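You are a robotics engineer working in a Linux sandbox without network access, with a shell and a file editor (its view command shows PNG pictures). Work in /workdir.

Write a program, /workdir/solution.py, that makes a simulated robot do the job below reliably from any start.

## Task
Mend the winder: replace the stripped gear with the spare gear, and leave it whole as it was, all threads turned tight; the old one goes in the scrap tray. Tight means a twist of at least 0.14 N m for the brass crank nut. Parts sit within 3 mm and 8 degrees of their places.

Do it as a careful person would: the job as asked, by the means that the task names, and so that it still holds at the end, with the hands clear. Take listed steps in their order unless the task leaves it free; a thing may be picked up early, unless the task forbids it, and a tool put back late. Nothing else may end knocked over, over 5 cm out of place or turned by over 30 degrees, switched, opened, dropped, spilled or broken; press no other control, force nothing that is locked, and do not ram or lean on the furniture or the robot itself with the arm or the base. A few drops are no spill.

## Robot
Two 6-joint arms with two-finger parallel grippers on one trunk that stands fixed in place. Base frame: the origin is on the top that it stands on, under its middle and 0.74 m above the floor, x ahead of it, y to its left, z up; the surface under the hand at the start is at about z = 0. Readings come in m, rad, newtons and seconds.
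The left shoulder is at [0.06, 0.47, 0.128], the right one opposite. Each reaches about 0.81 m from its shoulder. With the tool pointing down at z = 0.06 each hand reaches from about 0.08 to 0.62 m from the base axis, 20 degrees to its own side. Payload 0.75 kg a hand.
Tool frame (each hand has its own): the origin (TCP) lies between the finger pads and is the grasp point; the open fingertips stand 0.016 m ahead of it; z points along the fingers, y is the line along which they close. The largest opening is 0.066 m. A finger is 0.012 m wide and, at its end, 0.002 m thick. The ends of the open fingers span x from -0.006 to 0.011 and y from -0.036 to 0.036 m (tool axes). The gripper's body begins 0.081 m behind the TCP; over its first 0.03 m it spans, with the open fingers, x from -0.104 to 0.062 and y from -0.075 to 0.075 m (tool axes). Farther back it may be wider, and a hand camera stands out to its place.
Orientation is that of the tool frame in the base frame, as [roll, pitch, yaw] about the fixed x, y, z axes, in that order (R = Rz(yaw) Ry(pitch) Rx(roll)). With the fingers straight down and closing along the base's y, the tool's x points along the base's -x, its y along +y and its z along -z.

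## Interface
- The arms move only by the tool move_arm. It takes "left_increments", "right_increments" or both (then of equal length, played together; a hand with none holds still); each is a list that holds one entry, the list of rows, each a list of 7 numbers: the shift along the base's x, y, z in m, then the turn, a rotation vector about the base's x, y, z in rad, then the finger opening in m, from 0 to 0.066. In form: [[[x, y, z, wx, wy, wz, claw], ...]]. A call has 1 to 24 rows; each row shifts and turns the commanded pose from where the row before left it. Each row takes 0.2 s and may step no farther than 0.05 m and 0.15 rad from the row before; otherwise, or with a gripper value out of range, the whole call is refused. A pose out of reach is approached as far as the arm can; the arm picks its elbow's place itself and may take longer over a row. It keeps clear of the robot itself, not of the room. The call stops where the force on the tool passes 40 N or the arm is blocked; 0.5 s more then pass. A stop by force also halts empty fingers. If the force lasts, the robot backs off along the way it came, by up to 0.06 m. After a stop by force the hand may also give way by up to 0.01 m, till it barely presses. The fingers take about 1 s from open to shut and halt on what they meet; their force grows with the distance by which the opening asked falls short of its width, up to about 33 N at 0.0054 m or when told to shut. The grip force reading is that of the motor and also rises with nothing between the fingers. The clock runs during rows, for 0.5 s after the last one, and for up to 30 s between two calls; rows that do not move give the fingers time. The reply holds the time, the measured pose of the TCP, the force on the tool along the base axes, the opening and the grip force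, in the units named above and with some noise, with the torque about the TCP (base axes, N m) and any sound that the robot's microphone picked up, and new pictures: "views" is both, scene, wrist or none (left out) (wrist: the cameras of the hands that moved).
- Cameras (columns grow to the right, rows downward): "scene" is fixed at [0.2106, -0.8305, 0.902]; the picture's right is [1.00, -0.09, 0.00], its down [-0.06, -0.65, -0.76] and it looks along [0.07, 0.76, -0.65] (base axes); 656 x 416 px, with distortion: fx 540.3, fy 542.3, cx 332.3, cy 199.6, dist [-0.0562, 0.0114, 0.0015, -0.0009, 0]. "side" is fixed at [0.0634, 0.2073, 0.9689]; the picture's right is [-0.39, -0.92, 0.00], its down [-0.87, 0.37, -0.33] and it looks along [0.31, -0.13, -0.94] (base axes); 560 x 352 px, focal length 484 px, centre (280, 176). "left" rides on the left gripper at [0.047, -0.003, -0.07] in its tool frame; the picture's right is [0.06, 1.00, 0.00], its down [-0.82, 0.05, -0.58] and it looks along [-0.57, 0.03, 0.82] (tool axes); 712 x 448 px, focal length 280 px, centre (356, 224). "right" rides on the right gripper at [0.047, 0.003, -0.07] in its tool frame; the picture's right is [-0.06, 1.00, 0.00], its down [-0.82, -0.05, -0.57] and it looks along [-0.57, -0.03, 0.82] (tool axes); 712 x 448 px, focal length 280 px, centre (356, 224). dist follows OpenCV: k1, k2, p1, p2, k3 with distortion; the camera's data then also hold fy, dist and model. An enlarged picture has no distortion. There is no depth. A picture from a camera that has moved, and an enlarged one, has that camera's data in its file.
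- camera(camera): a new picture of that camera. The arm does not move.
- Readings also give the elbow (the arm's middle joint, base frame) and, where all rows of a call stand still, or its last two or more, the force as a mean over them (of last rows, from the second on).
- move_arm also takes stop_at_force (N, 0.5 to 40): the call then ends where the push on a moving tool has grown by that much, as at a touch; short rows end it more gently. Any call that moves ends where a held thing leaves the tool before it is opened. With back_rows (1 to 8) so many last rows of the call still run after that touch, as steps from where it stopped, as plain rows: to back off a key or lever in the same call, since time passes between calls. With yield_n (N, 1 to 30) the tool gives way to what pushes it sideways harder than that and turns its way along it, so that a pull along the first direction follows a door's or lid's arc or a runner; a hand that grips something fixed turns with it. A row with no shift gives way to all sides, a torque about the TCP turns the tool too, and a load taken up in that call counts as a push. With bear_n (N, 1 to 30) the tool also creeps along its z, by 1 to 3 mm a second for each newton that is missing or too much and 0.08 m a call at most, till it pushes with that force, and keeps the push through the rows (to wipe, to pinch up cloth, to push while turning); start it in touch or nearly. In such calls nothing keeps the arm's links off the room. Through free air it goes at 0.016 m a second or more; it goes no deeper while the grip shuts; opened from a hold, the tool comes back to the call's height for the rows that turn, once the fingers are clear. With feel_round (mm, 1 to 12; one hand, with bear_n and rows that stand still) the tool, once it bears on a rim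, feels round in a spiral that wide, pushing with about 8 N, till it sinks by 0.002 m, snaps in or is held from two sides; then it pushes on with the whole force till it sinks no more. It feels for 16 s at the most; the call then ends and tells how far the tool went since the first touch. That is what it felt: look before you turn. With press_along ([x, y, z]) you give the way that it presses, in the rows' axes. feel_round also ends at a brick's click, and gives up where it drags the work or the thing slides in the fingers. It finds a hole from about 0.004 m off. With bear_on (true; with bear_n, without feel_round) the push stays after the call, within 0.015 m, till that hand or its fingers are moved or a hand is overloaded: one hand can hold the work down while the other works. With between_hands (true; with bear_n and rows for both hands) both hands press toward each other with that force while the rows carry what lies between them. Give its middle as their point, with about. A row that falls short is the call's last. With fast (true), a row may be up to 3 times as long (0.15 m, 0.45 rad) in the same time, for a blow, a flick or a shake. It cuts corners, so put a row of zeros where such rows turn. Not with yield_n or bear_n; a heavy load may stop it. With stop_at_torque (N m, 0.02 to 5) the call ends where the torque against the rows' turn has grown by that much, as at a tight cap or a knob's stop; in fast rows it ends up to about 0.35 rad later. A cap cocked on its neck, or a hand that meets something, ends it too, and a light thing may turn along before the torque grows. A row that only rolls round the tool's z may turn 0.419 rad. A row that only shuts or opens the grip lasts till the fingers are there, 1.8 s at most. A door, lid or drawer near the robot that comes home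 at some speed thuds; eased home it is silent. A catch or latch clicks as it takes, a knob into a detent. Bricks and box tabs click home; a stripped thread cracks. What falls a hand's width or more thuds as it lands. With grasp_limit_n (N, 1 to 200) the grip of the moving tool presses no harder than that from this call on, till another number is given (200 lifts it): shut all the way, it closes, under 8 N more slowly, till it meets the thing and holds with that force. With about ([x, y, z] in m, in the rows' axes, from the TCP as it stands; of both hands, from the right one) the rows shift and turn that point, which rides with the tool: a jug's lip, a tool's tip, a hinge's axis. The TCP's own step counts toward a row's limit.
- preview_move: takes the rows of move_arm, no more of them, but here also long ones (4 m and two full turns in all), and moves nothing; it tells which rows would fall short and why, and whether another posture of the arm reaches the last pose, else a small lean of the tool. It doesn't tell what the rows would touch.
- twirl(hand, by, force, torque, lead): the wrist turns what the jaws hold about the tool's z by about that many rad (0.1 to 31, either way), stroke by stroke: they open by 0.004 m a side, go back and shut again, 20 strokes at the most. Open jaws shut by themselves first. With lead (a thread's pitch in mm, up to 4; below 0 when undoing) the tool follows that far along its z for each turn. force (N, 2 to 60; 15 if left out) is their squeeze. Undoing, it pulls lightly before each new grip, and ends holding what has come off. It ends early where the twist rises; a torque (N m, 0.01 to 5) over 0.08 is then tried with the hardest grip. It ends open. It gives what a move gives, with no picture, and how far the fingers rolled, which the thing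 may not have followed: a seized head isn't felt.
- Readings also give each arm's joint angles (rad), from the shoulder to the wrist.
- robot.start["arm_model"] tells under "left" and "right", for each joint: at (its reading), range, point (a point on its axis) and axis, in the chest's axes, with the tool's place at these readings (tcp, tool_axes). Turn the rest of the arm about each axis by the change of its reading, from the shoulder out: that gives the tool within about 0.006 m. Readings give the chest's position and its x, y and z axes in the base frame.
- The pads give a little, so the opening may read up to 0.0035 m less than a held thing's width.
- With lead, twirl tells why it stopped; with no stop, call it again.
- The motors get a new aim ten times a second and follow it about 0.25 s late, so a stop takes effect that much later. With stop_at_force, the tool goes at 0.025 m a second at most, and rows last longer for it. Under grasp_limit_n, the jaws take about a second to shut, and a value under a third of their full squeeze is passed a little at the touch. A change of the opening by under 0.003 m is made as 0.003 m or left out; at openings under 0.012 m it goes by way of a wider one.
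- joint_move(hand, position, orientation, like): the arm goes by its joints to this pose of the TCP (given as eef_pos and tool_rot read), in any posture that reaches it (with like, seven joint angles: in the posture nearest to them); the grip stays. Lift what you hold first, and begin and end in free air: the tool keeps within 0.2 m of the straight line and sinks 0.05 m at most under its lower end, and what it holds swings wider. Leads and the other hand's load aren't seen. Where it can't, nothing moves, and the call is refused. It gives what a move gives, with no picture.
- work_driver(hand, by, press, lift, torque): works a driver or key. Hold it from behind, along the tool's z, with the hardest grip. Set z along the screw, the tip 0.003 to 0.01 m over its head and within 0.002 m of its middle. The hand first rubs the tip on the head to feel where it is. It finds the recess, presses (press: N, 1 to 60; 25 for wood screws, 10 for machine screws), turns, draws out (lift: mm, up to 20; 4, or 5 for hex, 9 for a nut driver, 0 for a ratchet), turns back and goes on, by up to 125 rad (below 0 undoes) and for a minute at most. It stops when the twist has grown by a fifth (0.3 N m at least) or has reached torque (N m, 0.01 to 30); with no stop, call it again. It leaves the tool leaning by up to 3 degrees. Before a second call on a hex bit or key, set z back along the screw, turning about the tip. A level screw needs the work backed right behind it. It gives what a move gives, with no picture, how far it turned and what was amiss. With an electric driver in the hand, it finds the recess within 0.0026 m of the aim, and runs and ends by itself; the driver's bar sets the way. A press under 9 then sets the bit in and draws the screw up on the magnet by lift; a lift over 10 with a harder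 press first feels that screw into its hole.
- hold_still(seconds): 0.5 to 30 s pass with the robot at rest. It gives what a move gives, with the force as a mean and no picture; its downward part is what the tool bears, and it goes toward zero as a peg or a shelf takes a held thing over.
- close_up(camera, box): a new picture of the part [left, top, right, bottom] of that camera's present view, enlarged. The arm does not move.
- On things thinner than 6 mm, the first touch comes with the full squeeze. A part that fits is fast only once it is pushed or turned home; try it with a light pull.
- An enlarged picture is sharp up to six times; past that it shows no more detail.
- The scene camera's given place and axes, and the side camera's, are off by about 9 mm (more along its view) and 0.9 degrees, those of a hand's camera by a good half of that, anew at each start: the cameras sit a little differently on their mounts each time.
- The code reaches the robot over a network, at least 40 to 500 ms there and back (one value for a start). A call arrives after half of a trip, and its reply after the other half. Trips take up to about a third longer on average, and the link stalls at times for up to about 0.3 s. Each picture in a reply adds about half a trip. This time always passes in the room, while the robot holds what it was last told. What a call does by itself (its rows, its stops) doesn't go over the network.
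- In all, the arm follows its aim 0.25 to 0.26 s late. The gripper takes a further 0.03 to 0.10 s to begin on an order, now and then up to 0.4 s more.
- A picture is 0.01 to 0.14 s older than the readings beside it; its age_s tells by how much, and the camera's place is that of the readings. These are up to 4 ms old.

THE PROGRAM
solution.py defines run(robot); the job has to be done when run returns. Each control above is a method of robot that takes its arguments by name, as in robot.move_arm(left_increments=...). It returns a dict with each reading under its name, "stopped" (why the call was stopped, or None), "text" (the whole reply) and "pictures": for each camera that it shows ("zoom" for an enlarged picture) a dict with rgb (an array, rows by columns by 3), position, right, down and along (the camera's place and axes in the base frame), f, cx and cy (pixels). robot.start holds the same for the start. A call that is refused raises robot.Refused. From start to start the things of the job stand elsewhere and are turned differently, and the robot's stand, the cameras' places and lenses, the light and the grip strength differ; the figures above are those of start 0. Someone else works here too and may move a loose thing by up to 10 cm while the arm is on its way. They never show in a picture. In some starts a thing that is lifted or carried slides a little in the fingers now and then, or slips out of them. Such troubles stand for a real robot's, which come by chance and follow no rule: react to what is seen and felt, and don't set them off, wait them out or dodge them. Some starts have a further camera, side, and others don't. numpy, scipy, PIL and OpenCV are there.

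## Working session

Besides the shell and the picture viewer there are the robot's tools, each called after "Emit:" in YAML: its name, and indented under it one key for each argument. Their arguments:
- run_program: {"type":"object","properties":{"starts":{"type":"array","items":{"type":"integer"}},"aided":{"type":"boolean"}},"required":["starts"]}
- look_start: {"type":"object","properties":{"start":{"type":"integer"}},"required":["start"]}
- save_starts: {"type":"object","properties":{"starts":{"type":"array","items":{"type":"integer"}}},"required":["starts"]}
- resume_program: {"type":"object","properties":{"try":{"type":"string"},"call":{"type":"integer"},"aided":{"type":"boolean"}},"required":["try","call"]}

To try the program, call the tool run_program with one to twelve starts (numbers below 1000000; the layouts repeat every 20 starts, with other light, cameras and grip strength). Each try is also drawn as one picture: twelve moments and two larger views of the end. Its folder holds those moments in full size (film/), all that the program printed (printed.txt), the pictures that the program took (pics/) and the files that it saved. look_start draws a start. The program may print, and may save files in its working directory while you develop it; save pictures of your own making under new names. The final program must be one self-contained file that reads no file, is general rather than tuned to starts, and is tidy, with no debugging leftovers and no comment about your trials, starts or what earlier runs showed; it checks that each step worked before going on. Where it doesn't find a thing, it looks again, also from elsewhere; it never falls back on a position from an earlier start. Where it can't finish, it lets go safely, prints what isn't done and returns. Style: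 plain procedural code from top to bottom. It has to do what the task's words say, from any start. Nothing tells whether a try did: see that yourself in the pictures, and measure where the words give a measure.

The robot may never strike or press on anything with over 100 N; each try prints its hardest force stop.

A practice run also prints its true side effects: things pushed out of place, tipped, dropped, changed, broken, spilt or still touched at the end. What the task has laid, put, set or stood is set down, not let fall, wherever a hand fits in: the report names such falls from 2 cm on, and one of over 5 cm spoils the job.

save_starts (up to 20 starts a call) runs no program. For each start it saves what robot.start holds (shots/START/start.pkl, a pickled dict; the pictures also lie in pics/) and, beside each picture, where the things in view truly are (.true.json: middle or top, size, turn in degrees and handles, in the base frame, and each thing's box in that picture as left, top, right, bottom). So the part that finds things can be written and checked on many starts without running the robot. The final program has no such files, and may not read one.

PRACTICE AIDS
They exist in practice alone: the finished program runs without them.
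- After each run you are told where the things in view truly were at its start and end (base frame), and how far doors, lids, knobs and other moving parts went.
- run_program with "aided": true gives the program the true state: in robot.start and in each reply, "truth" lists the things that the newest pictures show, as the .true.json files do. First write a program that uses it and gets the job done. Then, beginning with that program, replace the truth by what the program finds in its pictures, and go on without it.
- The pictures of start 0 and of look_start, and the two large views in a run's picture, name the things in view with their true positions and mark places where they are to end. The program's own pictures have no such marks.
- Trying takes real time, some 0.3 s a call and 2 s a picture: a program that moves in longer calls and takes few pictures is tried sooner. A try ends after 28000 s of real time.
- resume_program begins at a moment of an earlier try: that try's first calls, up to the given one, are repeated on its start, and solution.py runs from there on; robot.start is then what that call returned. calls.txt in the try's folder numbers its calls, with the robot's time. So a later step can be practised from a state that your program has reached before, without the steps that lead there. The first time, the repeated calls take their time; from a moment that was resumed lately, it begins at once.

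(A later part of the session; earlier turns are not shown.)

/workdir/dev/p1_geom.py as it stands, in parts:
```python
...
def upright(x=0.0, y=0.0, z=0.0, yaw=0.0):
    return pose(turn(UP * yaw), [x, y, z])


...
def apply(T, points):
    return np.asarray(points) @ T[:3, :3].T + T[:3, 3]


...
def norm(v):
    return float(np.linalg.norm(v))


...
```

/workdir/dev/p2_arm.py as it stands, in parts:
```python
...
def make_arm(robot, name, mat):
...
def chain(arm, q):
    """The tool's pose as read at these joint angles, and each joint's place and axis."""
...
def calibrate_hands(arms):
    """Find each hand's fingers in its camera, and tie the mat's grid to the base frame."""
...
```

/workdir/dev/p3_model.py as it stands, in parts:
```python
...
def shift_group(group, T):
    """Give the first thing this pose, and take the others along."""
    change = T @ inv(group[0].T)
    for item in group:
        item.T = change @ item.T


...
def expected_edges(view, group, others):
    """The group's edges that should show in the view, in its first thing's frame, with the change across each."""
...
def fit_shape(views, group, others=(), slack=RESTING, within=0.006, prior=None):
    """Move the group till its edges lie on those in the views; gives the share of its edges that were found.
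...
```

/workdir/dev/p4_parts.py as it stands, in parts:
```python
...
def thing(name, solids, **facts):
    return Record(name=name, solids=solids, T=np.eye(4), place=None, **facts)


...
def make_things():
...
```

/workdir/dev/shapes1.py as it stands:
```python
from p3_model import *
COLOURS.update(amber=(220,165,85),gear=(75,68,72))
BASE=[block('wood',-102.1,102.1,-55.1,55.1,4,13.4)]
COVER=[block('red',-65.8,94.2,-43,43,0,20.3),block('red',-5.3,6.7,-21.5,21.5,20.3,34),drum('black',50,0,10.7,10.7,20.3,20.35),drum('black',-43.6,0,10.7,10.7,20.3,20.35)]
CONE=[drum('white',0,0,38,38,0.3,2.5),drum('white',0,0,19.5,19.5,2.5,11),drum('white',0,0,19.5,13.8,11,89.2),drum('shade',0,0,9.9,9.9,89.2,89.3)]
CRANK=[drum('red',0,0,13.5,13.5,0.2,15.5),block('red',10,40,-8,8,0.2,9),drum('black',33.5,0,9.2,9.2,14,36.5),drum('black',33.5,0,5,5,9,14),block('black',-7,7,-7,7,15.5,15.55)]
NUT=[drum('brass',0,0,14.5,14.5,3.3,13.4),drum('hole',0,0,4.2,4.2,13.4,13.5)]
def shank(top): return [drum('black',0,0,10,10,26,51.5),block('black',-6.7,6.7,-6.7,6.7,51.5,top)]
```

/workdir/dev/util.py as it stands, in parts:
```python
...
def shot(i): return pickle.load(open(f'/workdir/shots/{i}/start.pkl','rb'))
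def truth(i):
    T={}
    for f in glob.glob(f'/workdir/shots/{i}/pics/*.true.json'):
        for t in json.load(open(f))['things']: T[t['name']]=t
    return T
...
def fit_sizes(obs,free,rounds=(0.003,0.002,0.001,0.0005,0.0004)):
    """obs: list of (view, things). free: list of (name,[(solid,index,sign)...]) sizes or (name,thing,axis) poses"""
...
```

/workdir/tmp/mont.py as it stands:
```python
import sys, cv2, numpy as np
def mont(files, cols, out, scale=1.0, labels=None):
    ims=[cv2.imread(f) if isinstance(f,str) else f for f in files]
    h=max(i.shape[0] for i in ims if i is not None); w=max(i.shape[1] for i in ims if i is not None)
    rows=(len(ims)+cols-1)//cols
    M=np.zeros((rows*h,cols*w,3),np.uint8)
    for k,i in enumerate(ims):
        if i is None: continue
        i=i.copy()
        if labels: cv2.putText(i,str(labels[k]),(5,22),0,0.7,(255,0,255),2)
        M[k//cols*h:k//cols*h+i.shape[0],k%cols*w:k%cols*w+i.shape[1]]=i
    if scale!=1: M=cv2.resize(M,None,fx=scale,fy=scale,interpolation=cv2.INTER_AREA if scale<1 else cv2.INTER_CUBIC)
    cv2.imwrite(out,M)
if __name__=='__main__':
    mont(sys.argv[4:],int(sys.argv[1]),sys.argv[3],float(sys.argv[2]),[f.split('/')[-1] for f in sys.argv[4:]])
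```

View /workdir/tmp/m1.png

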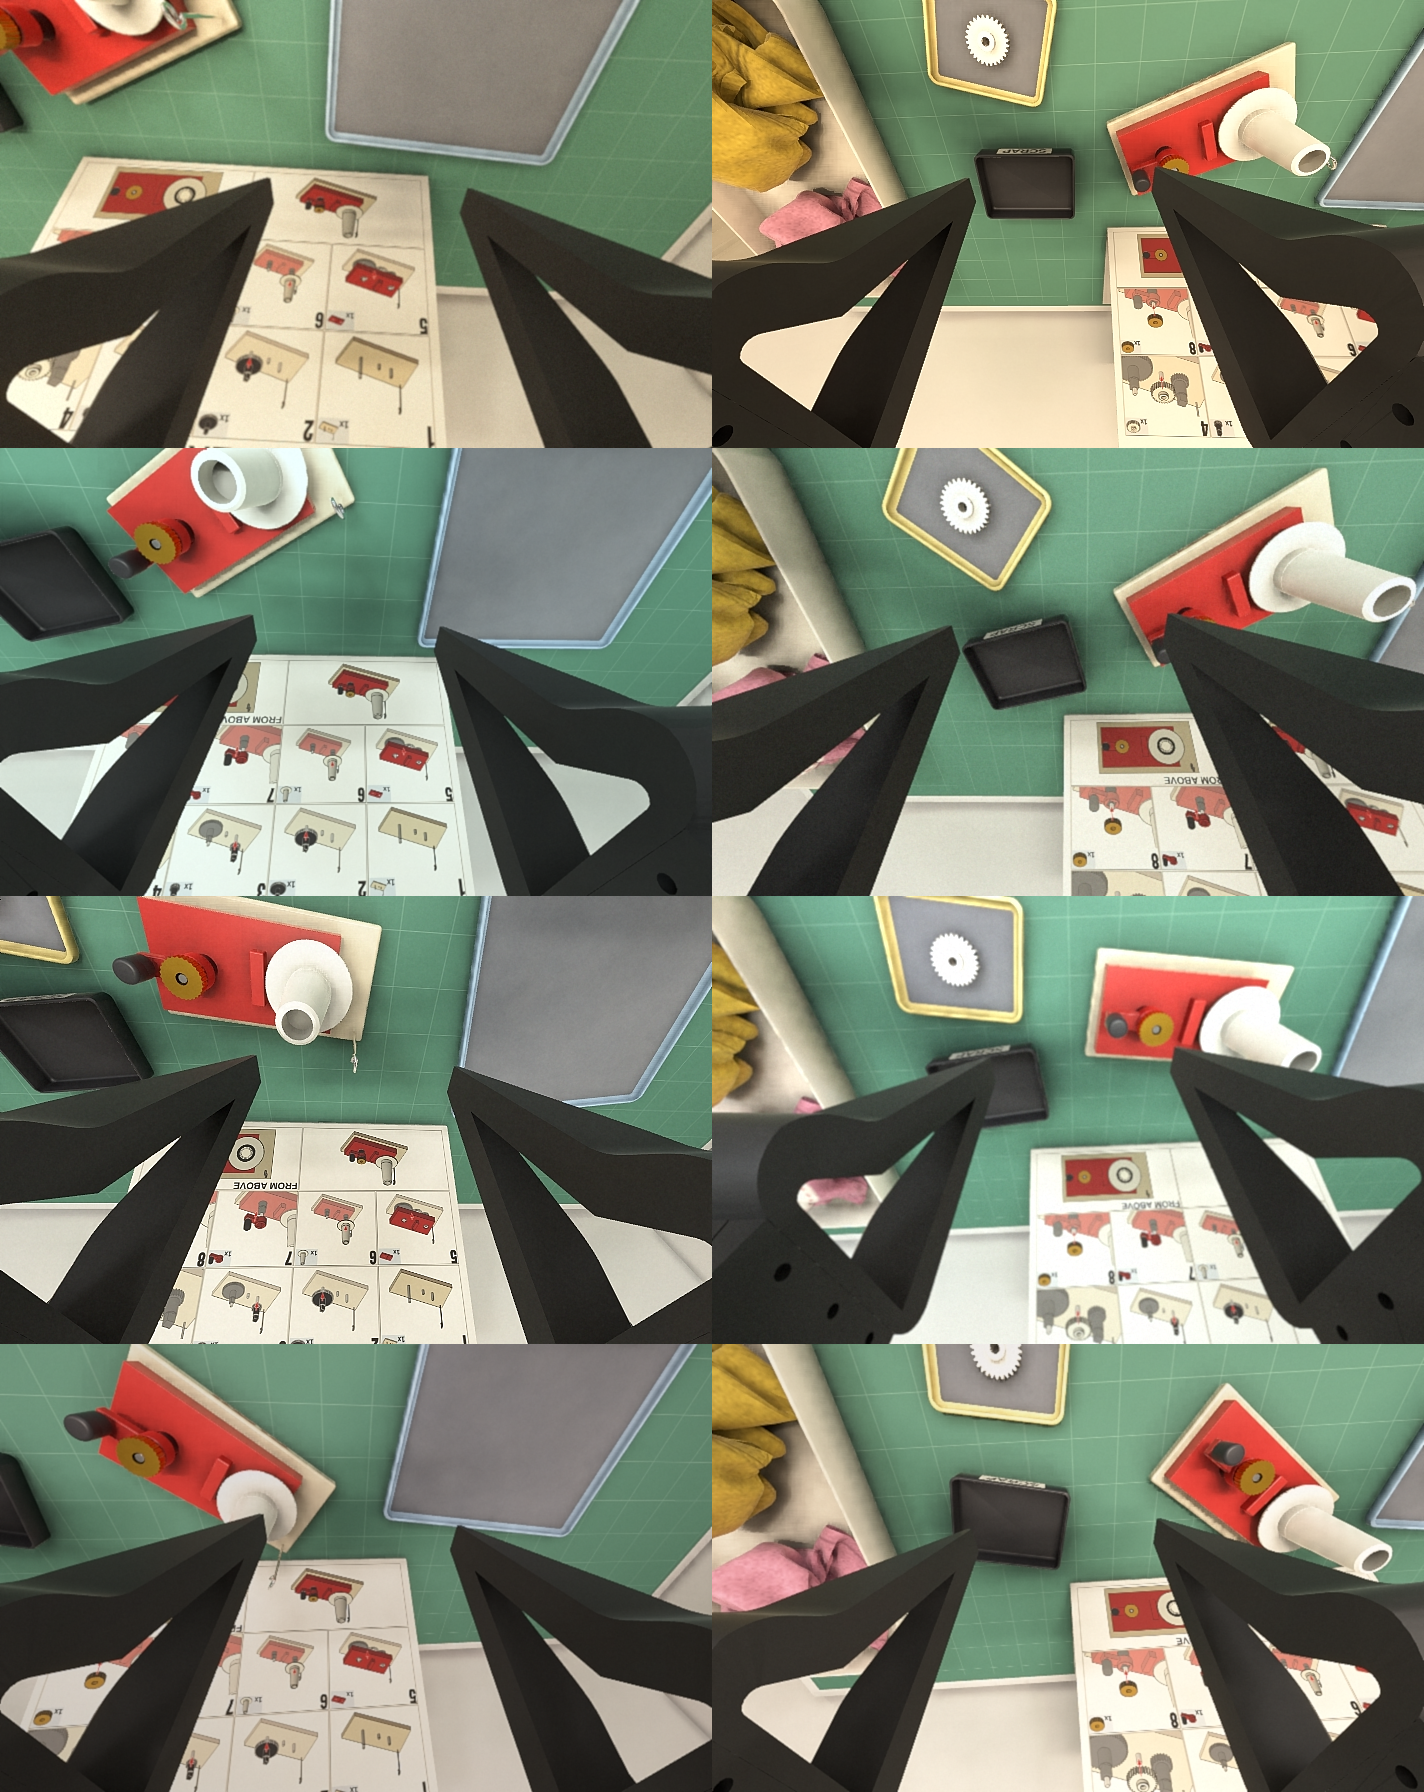

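```bash
cd /workdir/dev; sed -i 's/change = T @ inv(group\[0\].T)/change = T @ np.linalg.inv(group[0].T)/' p3_model.py; python3 an19.py
```

```text
0 [True, True] W 0.82 [-1.  3.  0.] scrap 0.51 [-3.  3.  1.] spare 0.83 [-1.  2.] tray 0.78 [-1.  3.  0.] [0.8 0.9 1.1 1.4]
1 [True, True] W 0.95 [-1.  5.  0.] scrap 0.47 [-23.  28.  69.] spare 0.55 [351. 280.] tray 0.67 [-3.  6.  1.] [0.7 0.9 1.1 1.3]
2 [True, True] W 0.87 [ 0.  1. -0.] scrap 0.6 [ 12. 215. -88.] spare 0.79 [0. 0.] tray 0.48 [-2.  1.  0.] [0.9 1.1 1.3 1.6]
3 [True, True] W 0.89 [-2.  7. -0.] scrap 0.43 [-3.  8. -1.] spare 0.82 [-3.  6.] tray 0.51 [-3.  6.  0.] [0.9 1.2 1.4 1.6]
4 [True, True] W 0.92 [ 0. -1. -0.] scrap 0.38 [2. 0. 0.] spare 0.52 [ 52. -26.] tray 0.61 [-2. -1.  1.] [1.1 1.3 1.5 1.7]
5 [True, True] W 0.28 [ 365.  -71. -166.] scrap 0.55 [-3. -3.  0.] spare 0.6 [-3. -2.] tray 0.79 [-2. -1. -0.] [0.7 0.9 1.  1.3]
6 [True, True] W 0.82 [-0.  4. -1.] scrap 0.49 [-2.  3. -1.] spare 0.82 [-0.  3.] tray 0.46 [ 24.  20. -90.] [0.9 1.1 1.3 1.6]
7 [True, True] W 0.42 [ 352.  150. -135.] scrap 0.44 [-1. -6. -4.] spare 0.39 [42. 38.] tray 0.85 [ 13. -29. -90.] [0.5 0.6 0.8 1. ]
8 [True, True] W 0.16 [  41. -425.  -95.] scrap 0.46 [-61.  18.  -1.] spare 0.49 [ 312. -282.] tray 0.9 [-1. -0. -0.] [0.7 0.8 1.  1.2]
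9 [True, True] W 0.87 [-2.  5.  0.] scrap 0.48 [-5.  3.  1.] spare 0.47 [52. 20.] tray 0.56 [-4.  4.  0.] [1.  1.3 1.4 1.7]
10 [True, True] W 0.94 [ 0. -2. -0.] scrap 0.75 [-213.   68.   89.] spare 0.45 [-0. -2.] tray 0.56 [-2. -1.  1.] [0.8 1.  1.2 1.4]
11 [True, True] W 0.88 [ 2.  1. -0.] scrap 0.47 [-1.  2.  0.] spare 0.37 [  41. -287.] tray 0.52 [-0.  4.  0.] [1.1 1.3 1.4 1.7]
12 [True, True] W 0.8 [ 1. -3. -0.] scrap 0.49 [-107.  184.   83.] spare 0.71 [ 2. -4.] tray 0.4 [-2.  0. -2.] [1.1 1.3 1.5 1.8]
13 [True, True] W 0.82 [-1.  6. -0.] scrap 0.57 [130. 171. -12.] spare 0.77 [-0.  5.] tray 0.72 [-1.  5.  1.] [0.7 0.9 1.  1.3]
14 [True, True] W 0.8 [ 1. -2. -0.] scrap 0.35 [-168.   17.   47.] spare 0.37 [366. 169.] tray 0.89 [ 1. -3.  0.] [0.6 0.8 1.  1.2]
15 [True, True] W 0.82 [ 2. -1.  0.] scrap 0.63 [-242.  -22.  -90.] spare 0.62 [ 3. -3.] tray 0.44 [ 2. -5. -0.] [0.6 0.8 1.  1.2]
16 [True, True] W 0.82 [-1. -1. -0.] scrap 0.37 [-46. 252. -25.] spare 0.71 [-1. -2.] tray 0.63 [-1. -1. -0.] [1.  1.2 1.4 1.6]
17 [True, True] W 0.88 [-0. -2.  0.] scrap 0.36 [156. 156.   5.] spare 0.58 [ 1. -3.] tray 0.66 [ 0. -2.  0.] [0.8 1.  1.1 1.4]
18 [True, True] W 0.9 [ 0. -5. -0.] scrap 0.51 [ 19. -18.  89.] spare 0.7 [ 0. -6.] tray 0.4 [-1. -6.  0.] [1.  1.2 1.4 1.7]
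19 [True, True] W 0.7 [-1. -1.  0.] scrap 0.43 [ 2. -2.  1.] spare 0.35 [177.  76.] tray 0.57 [-2.  3. -0.] [0.9 1.1 1.3 1.6]
```

View /workdir/tmp/m1.png

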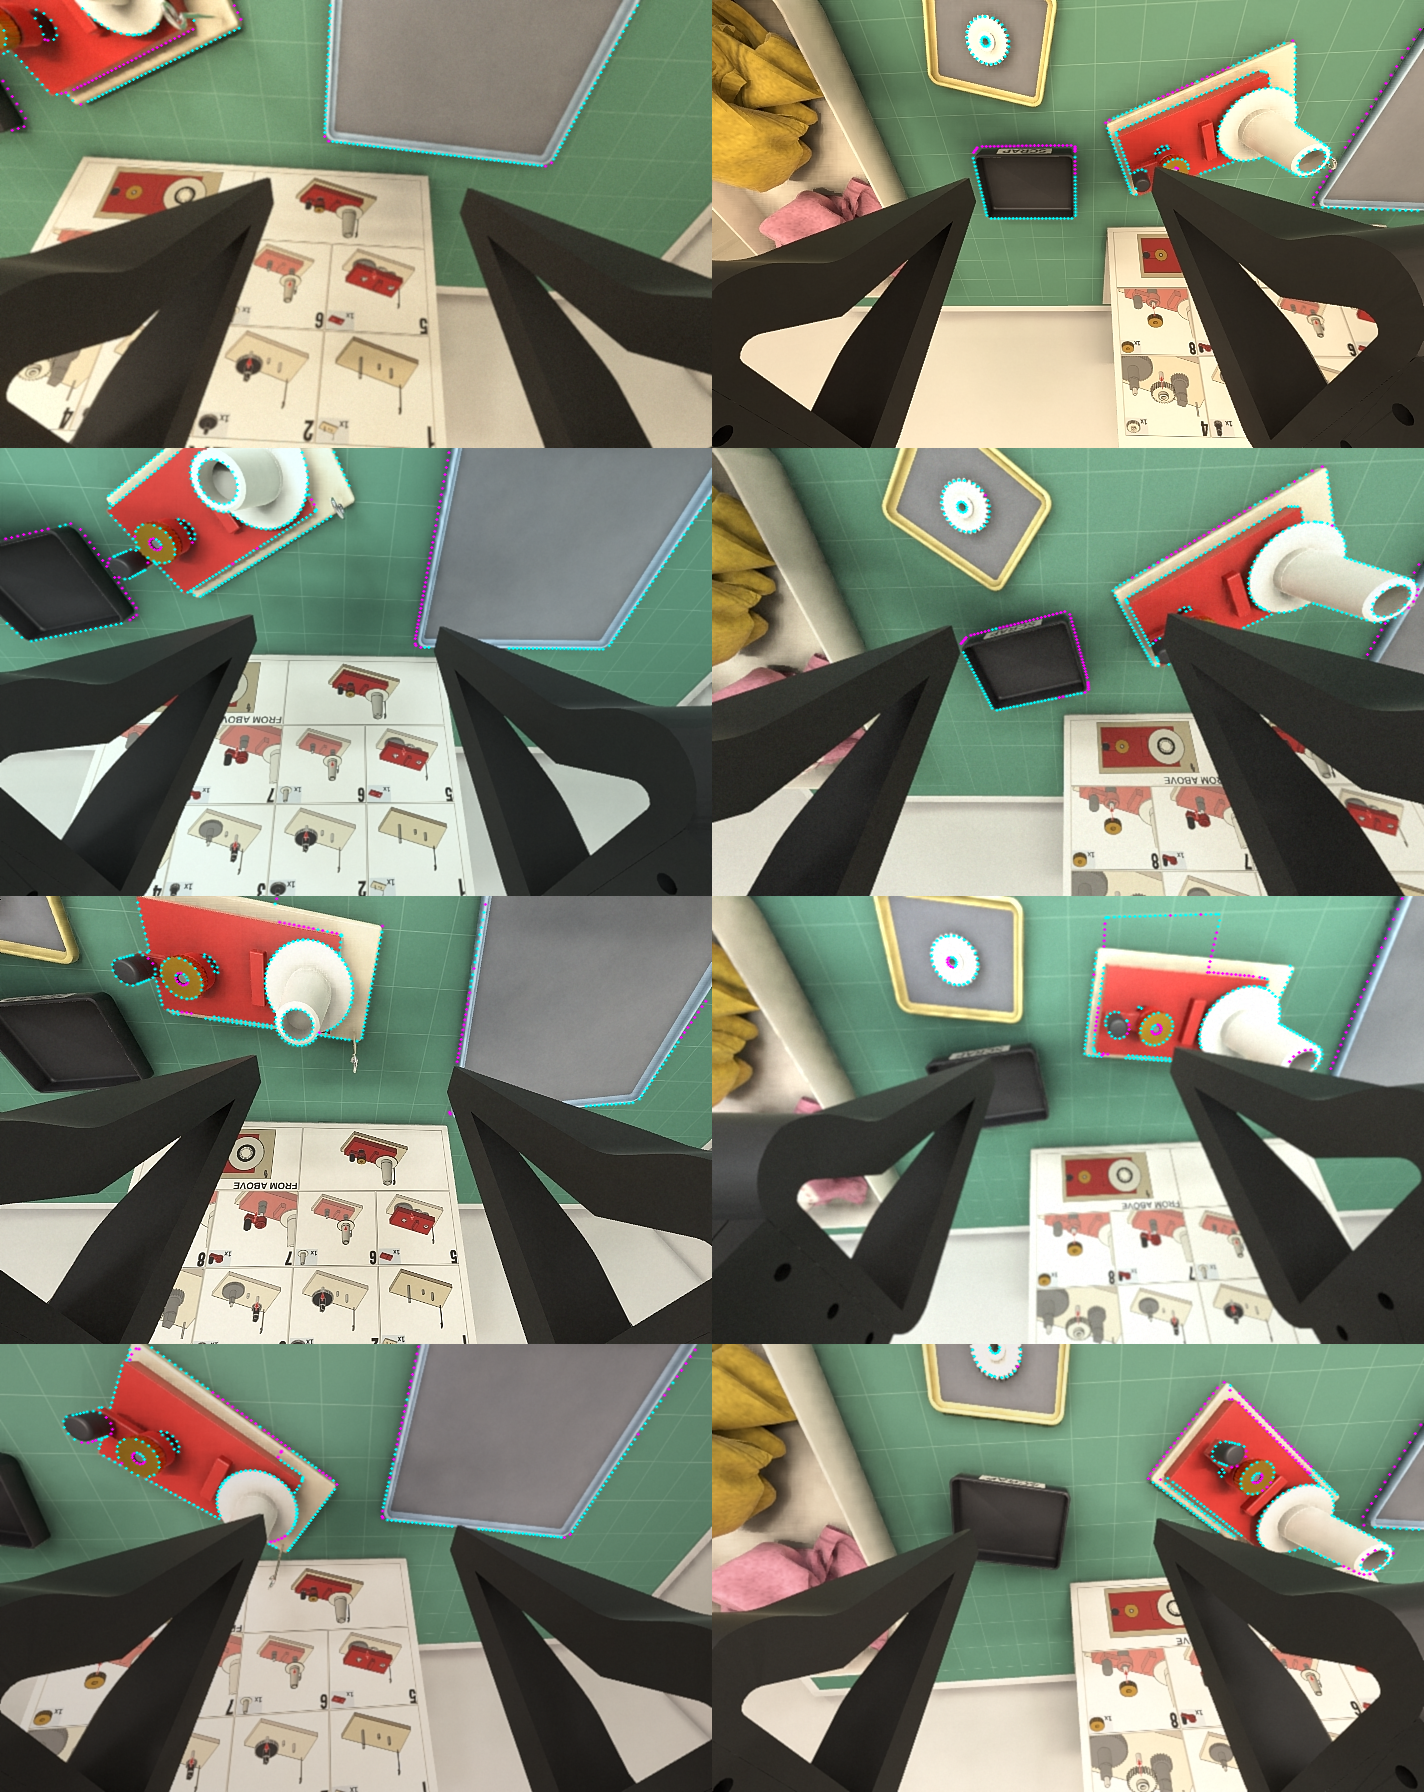

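```bash
cd /workdir/dev; cat > an20.py <<'E'
from p4_parts import *
from util import *; import time
class Rb: pass
def S(s,*i): return [(s,k,1) for k in i]
t0=make_things(); obs={'scrap':[],'tray':[],'spare':[]}; free={k:[] for k in obs}
for i in range(0,20):
    rb=Rb(); rb.start=shot(i); mat=Record(phase=None); arms=[make_arm(rb,n,mat) for n in('left','right')]
    vs=calibrate_hands(arms); T=truth(i)
    for k,n,z in (('scrap','winder scrap',0),('tray','blue tray',0),('spare','spare gear',0.005)):
        c=T[n].get('centre',T[n].get('top')); it=thing(k,getattr(t0,k).solids); it.T=upright(c[0],c[1],z,np.radians(T[n]['yaw']))
        s=fit_shape(vs,[it],within=0.008)
        if sum(len(expected_edges(v,[it],[]).points) for v in vs)>(40 if k=='spare' else 100):
            obs[k]+=[(v,[it]) for v in vs]; free[k]+=[('p',it,0),('p',it,1),('p',it,5)]
for k in ('scrap','tray'):
    s=getattr(t0,k).solids[0]
    fit_sizes(obs[k],free[k]+[('x',[(s,0,-1),(s,1,1)]),('y',[(s,2,-1),(s,3,1)]),('z0',S(s,4)),('z1',S(s,5))],rounds=(0.005,0.004,0.003,0.002,0.002,0.002))
    print([round(fit_shape([obs[k][j][0],obs[k][j+1][0]],obs[k][j][1]),2) for j in range(0,len(obs[k]),2)])
E
python3 an20.py
```

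```text
x=-63.64(0.11)  y=-50.29(0.16)  z0=1.49(0.20)  z1=25.68(0.24)
[0.62, 0.51, 0.68, 0.52, 0.62, 0.53, 0.66, 0.62, 0.58, 0.67, 0.62, 0.58, 0.53, 0.62]
x=-129.92(0.21)  y=-149.89(0.28)  z0=9.63(0.47)  z1=12.16(0.46)
[0.82, 0.88, 0.76, 0.82, 0.85, 0.81, 0.8, 0.9, 0.84, 0.86, 0.89, 0.82, 0.86, 0.85]
```

```bash
cd /workdir/dev; python3 - <<'E'
from p4_parts import *
from util import *
class Rb: pass
rb=Rb(); rb.start=shot(14); mat=Record(phase=None); L,R=[make_arm(rb,n,mat) for n in('left','right')]
np.set_printoptions(precision=4)
print(L.points, L.axes, L.zero, sep='\n')
print(apply(inv(L.zero_tool@TIP),L.points))
for e in (0.035,0.1,0.2,0.3,0.45,0.6,1.0,2.4,2.8):
    q=L.q.copy(); q[2]=e; T,p,a=chain(L,q); print(e,norm(p[4]-p[1]),norm(p[2]-p[1])+norm(p[4]-p[2]))
t0=make_things()
E
sed -n '/def stroke/,/return/p;/rows/p' ../runs/017_start14/solution.py | head -30; cat ../runs/017_start14/solution.py | head -50; sed -n 70,82p ../runs/017_start14/calls.txt | cut -c1-200
```

```text
[[0.0601 0.4701 0.08  ]
 [0.0601 0.4701 0.128 ]
 [0.0615 0.4691 0.4339]
 [0.2122 0.3592 0.5061]
 [0.2876 0.3043 0.5422]
 [0.2871 0.3048 0.4374]]
[[ 0.      0.     -1.    ]
 [ 0.5891  0.8081  0.    ]
 [ 0.5891  0.8081  0.    ]
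 [-0.7536  0.5494 -0.361 ]
 [ 0.5887  0.8084  0.0012]
 [ 0.0052 -0.0053  1.    ]]
[ 0.6299 -0.1902  1.3917 -0.0014  1.9474  0.628 ]
[[ 0.2254  0.1633  0.2483]
 [ 0.2257  0.1635  0.2003]
 [ 0.2256  0.1641 -0.1056]
 [ 0.0752  0.0547 -0.1791]
 [-0.0001  0.0001 -0.2158]
 [-0.0001  0.     -0.111 ]]
0.035 0.6039610325001297 0.605920071090748
0.1 0.605224024357239 0.6059200710907477
0.2 0.6059187842619502 0.6059200710907477
0.3 0.6050992059476856 0.6059200710907477
0.45 0.6010359709356705 0.6059200710907477
0.6 0.5935938233384905 0.6059200710907476
1.0 0.5576066063190906 0.6059200710907477
2.4 0.27377987778590096 0.6059200710907476
2.8 0.16097943060449663 0.6059200710907477
import sys; sys.path.insert(0,'/workdir/dev')
from shapes0 import *
from rec import Rec
from dbg import *
np.set_printoptions(precision=1,suppress=True,linewidth=200)
def run(robot):
    robot=Rec(robot); F=open('out.txt','w')
    def P(*a): print(robot.n,*a,file=F,flush=True)
    arms,W=load_state(robot,'/workdir/runs/016_start14/s55.pkl'); L,R=arms
    def G(p,hd,lean=0): return fingers_down(apply(W,p),yaw_of(W)+hd,lean)
    def rel(): return (inv(W)@grip_pose(L))[:3,3]*1000
    def others(): return [thing(crank,W@upright(0.05)),thing(nut,W@upright(0.05)),thing(cone,W@upright(-0.044))]
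    rise=0.0029
    for k in range(14):
        c=L.command; a=c@upright(yaw=0.81); b=c@upright(yaw=-0.81); o=0.037
        r=send(L,[a,a,a,b,b,b,a,a,a,b,b,b],[o,o,0,0,0,o]*2); t=r['time_s']; s=r['stopped']
        r2=send(L,[L.command@upright(yaw=0.81)],views='wrist')
        v=keep(hand_view(L,r2),'s'); z=keep(enlarge(L,v,apply(W,[.05,0,.08]),0.025),'sz')
        B=thing(base+cover,W); sb=fit_thing([v],B,others()); W=B.T
        N=thing(nut,W@upright(0.05,0,rise+0.0005)); sn=fit_thing([z],N,[thing(crank,W@upright(0.05)),B],slack=[2e-4,2e-4,0.01,1e-3,1e-3,1e-3],within=0.003)
        P(k,t,rel(),s,r.get('sound'),'W',W[:2,3]*1000,round(np.degrees(yaw_of(W)),2),round(sb,2),'nut',(inv(W)@N.T)[:3,3]*1000,round(sn,2))
        rise=np.clip(N.T[2,3],0,0.015); g=G([0.0515,0,0.0735+rise],0); settle(L,g,0.001,0.0012)
        save_state(arms,W,f's{robot.n}')
70 119.2 s move_arm
71 124.8 s move_arm
72 126.1 s move_arm
73 128.0 s move_arm
74 128.2 s close_up
75 129.8 s move_arm
76 135.6 s move_arm
77 141.6 s move_arm
78 142.9 s move_arm
79 144.9 s move_arm
80 145.1 s close_up
81 146.6 s move_arm
82 152.8 s move_arm
```

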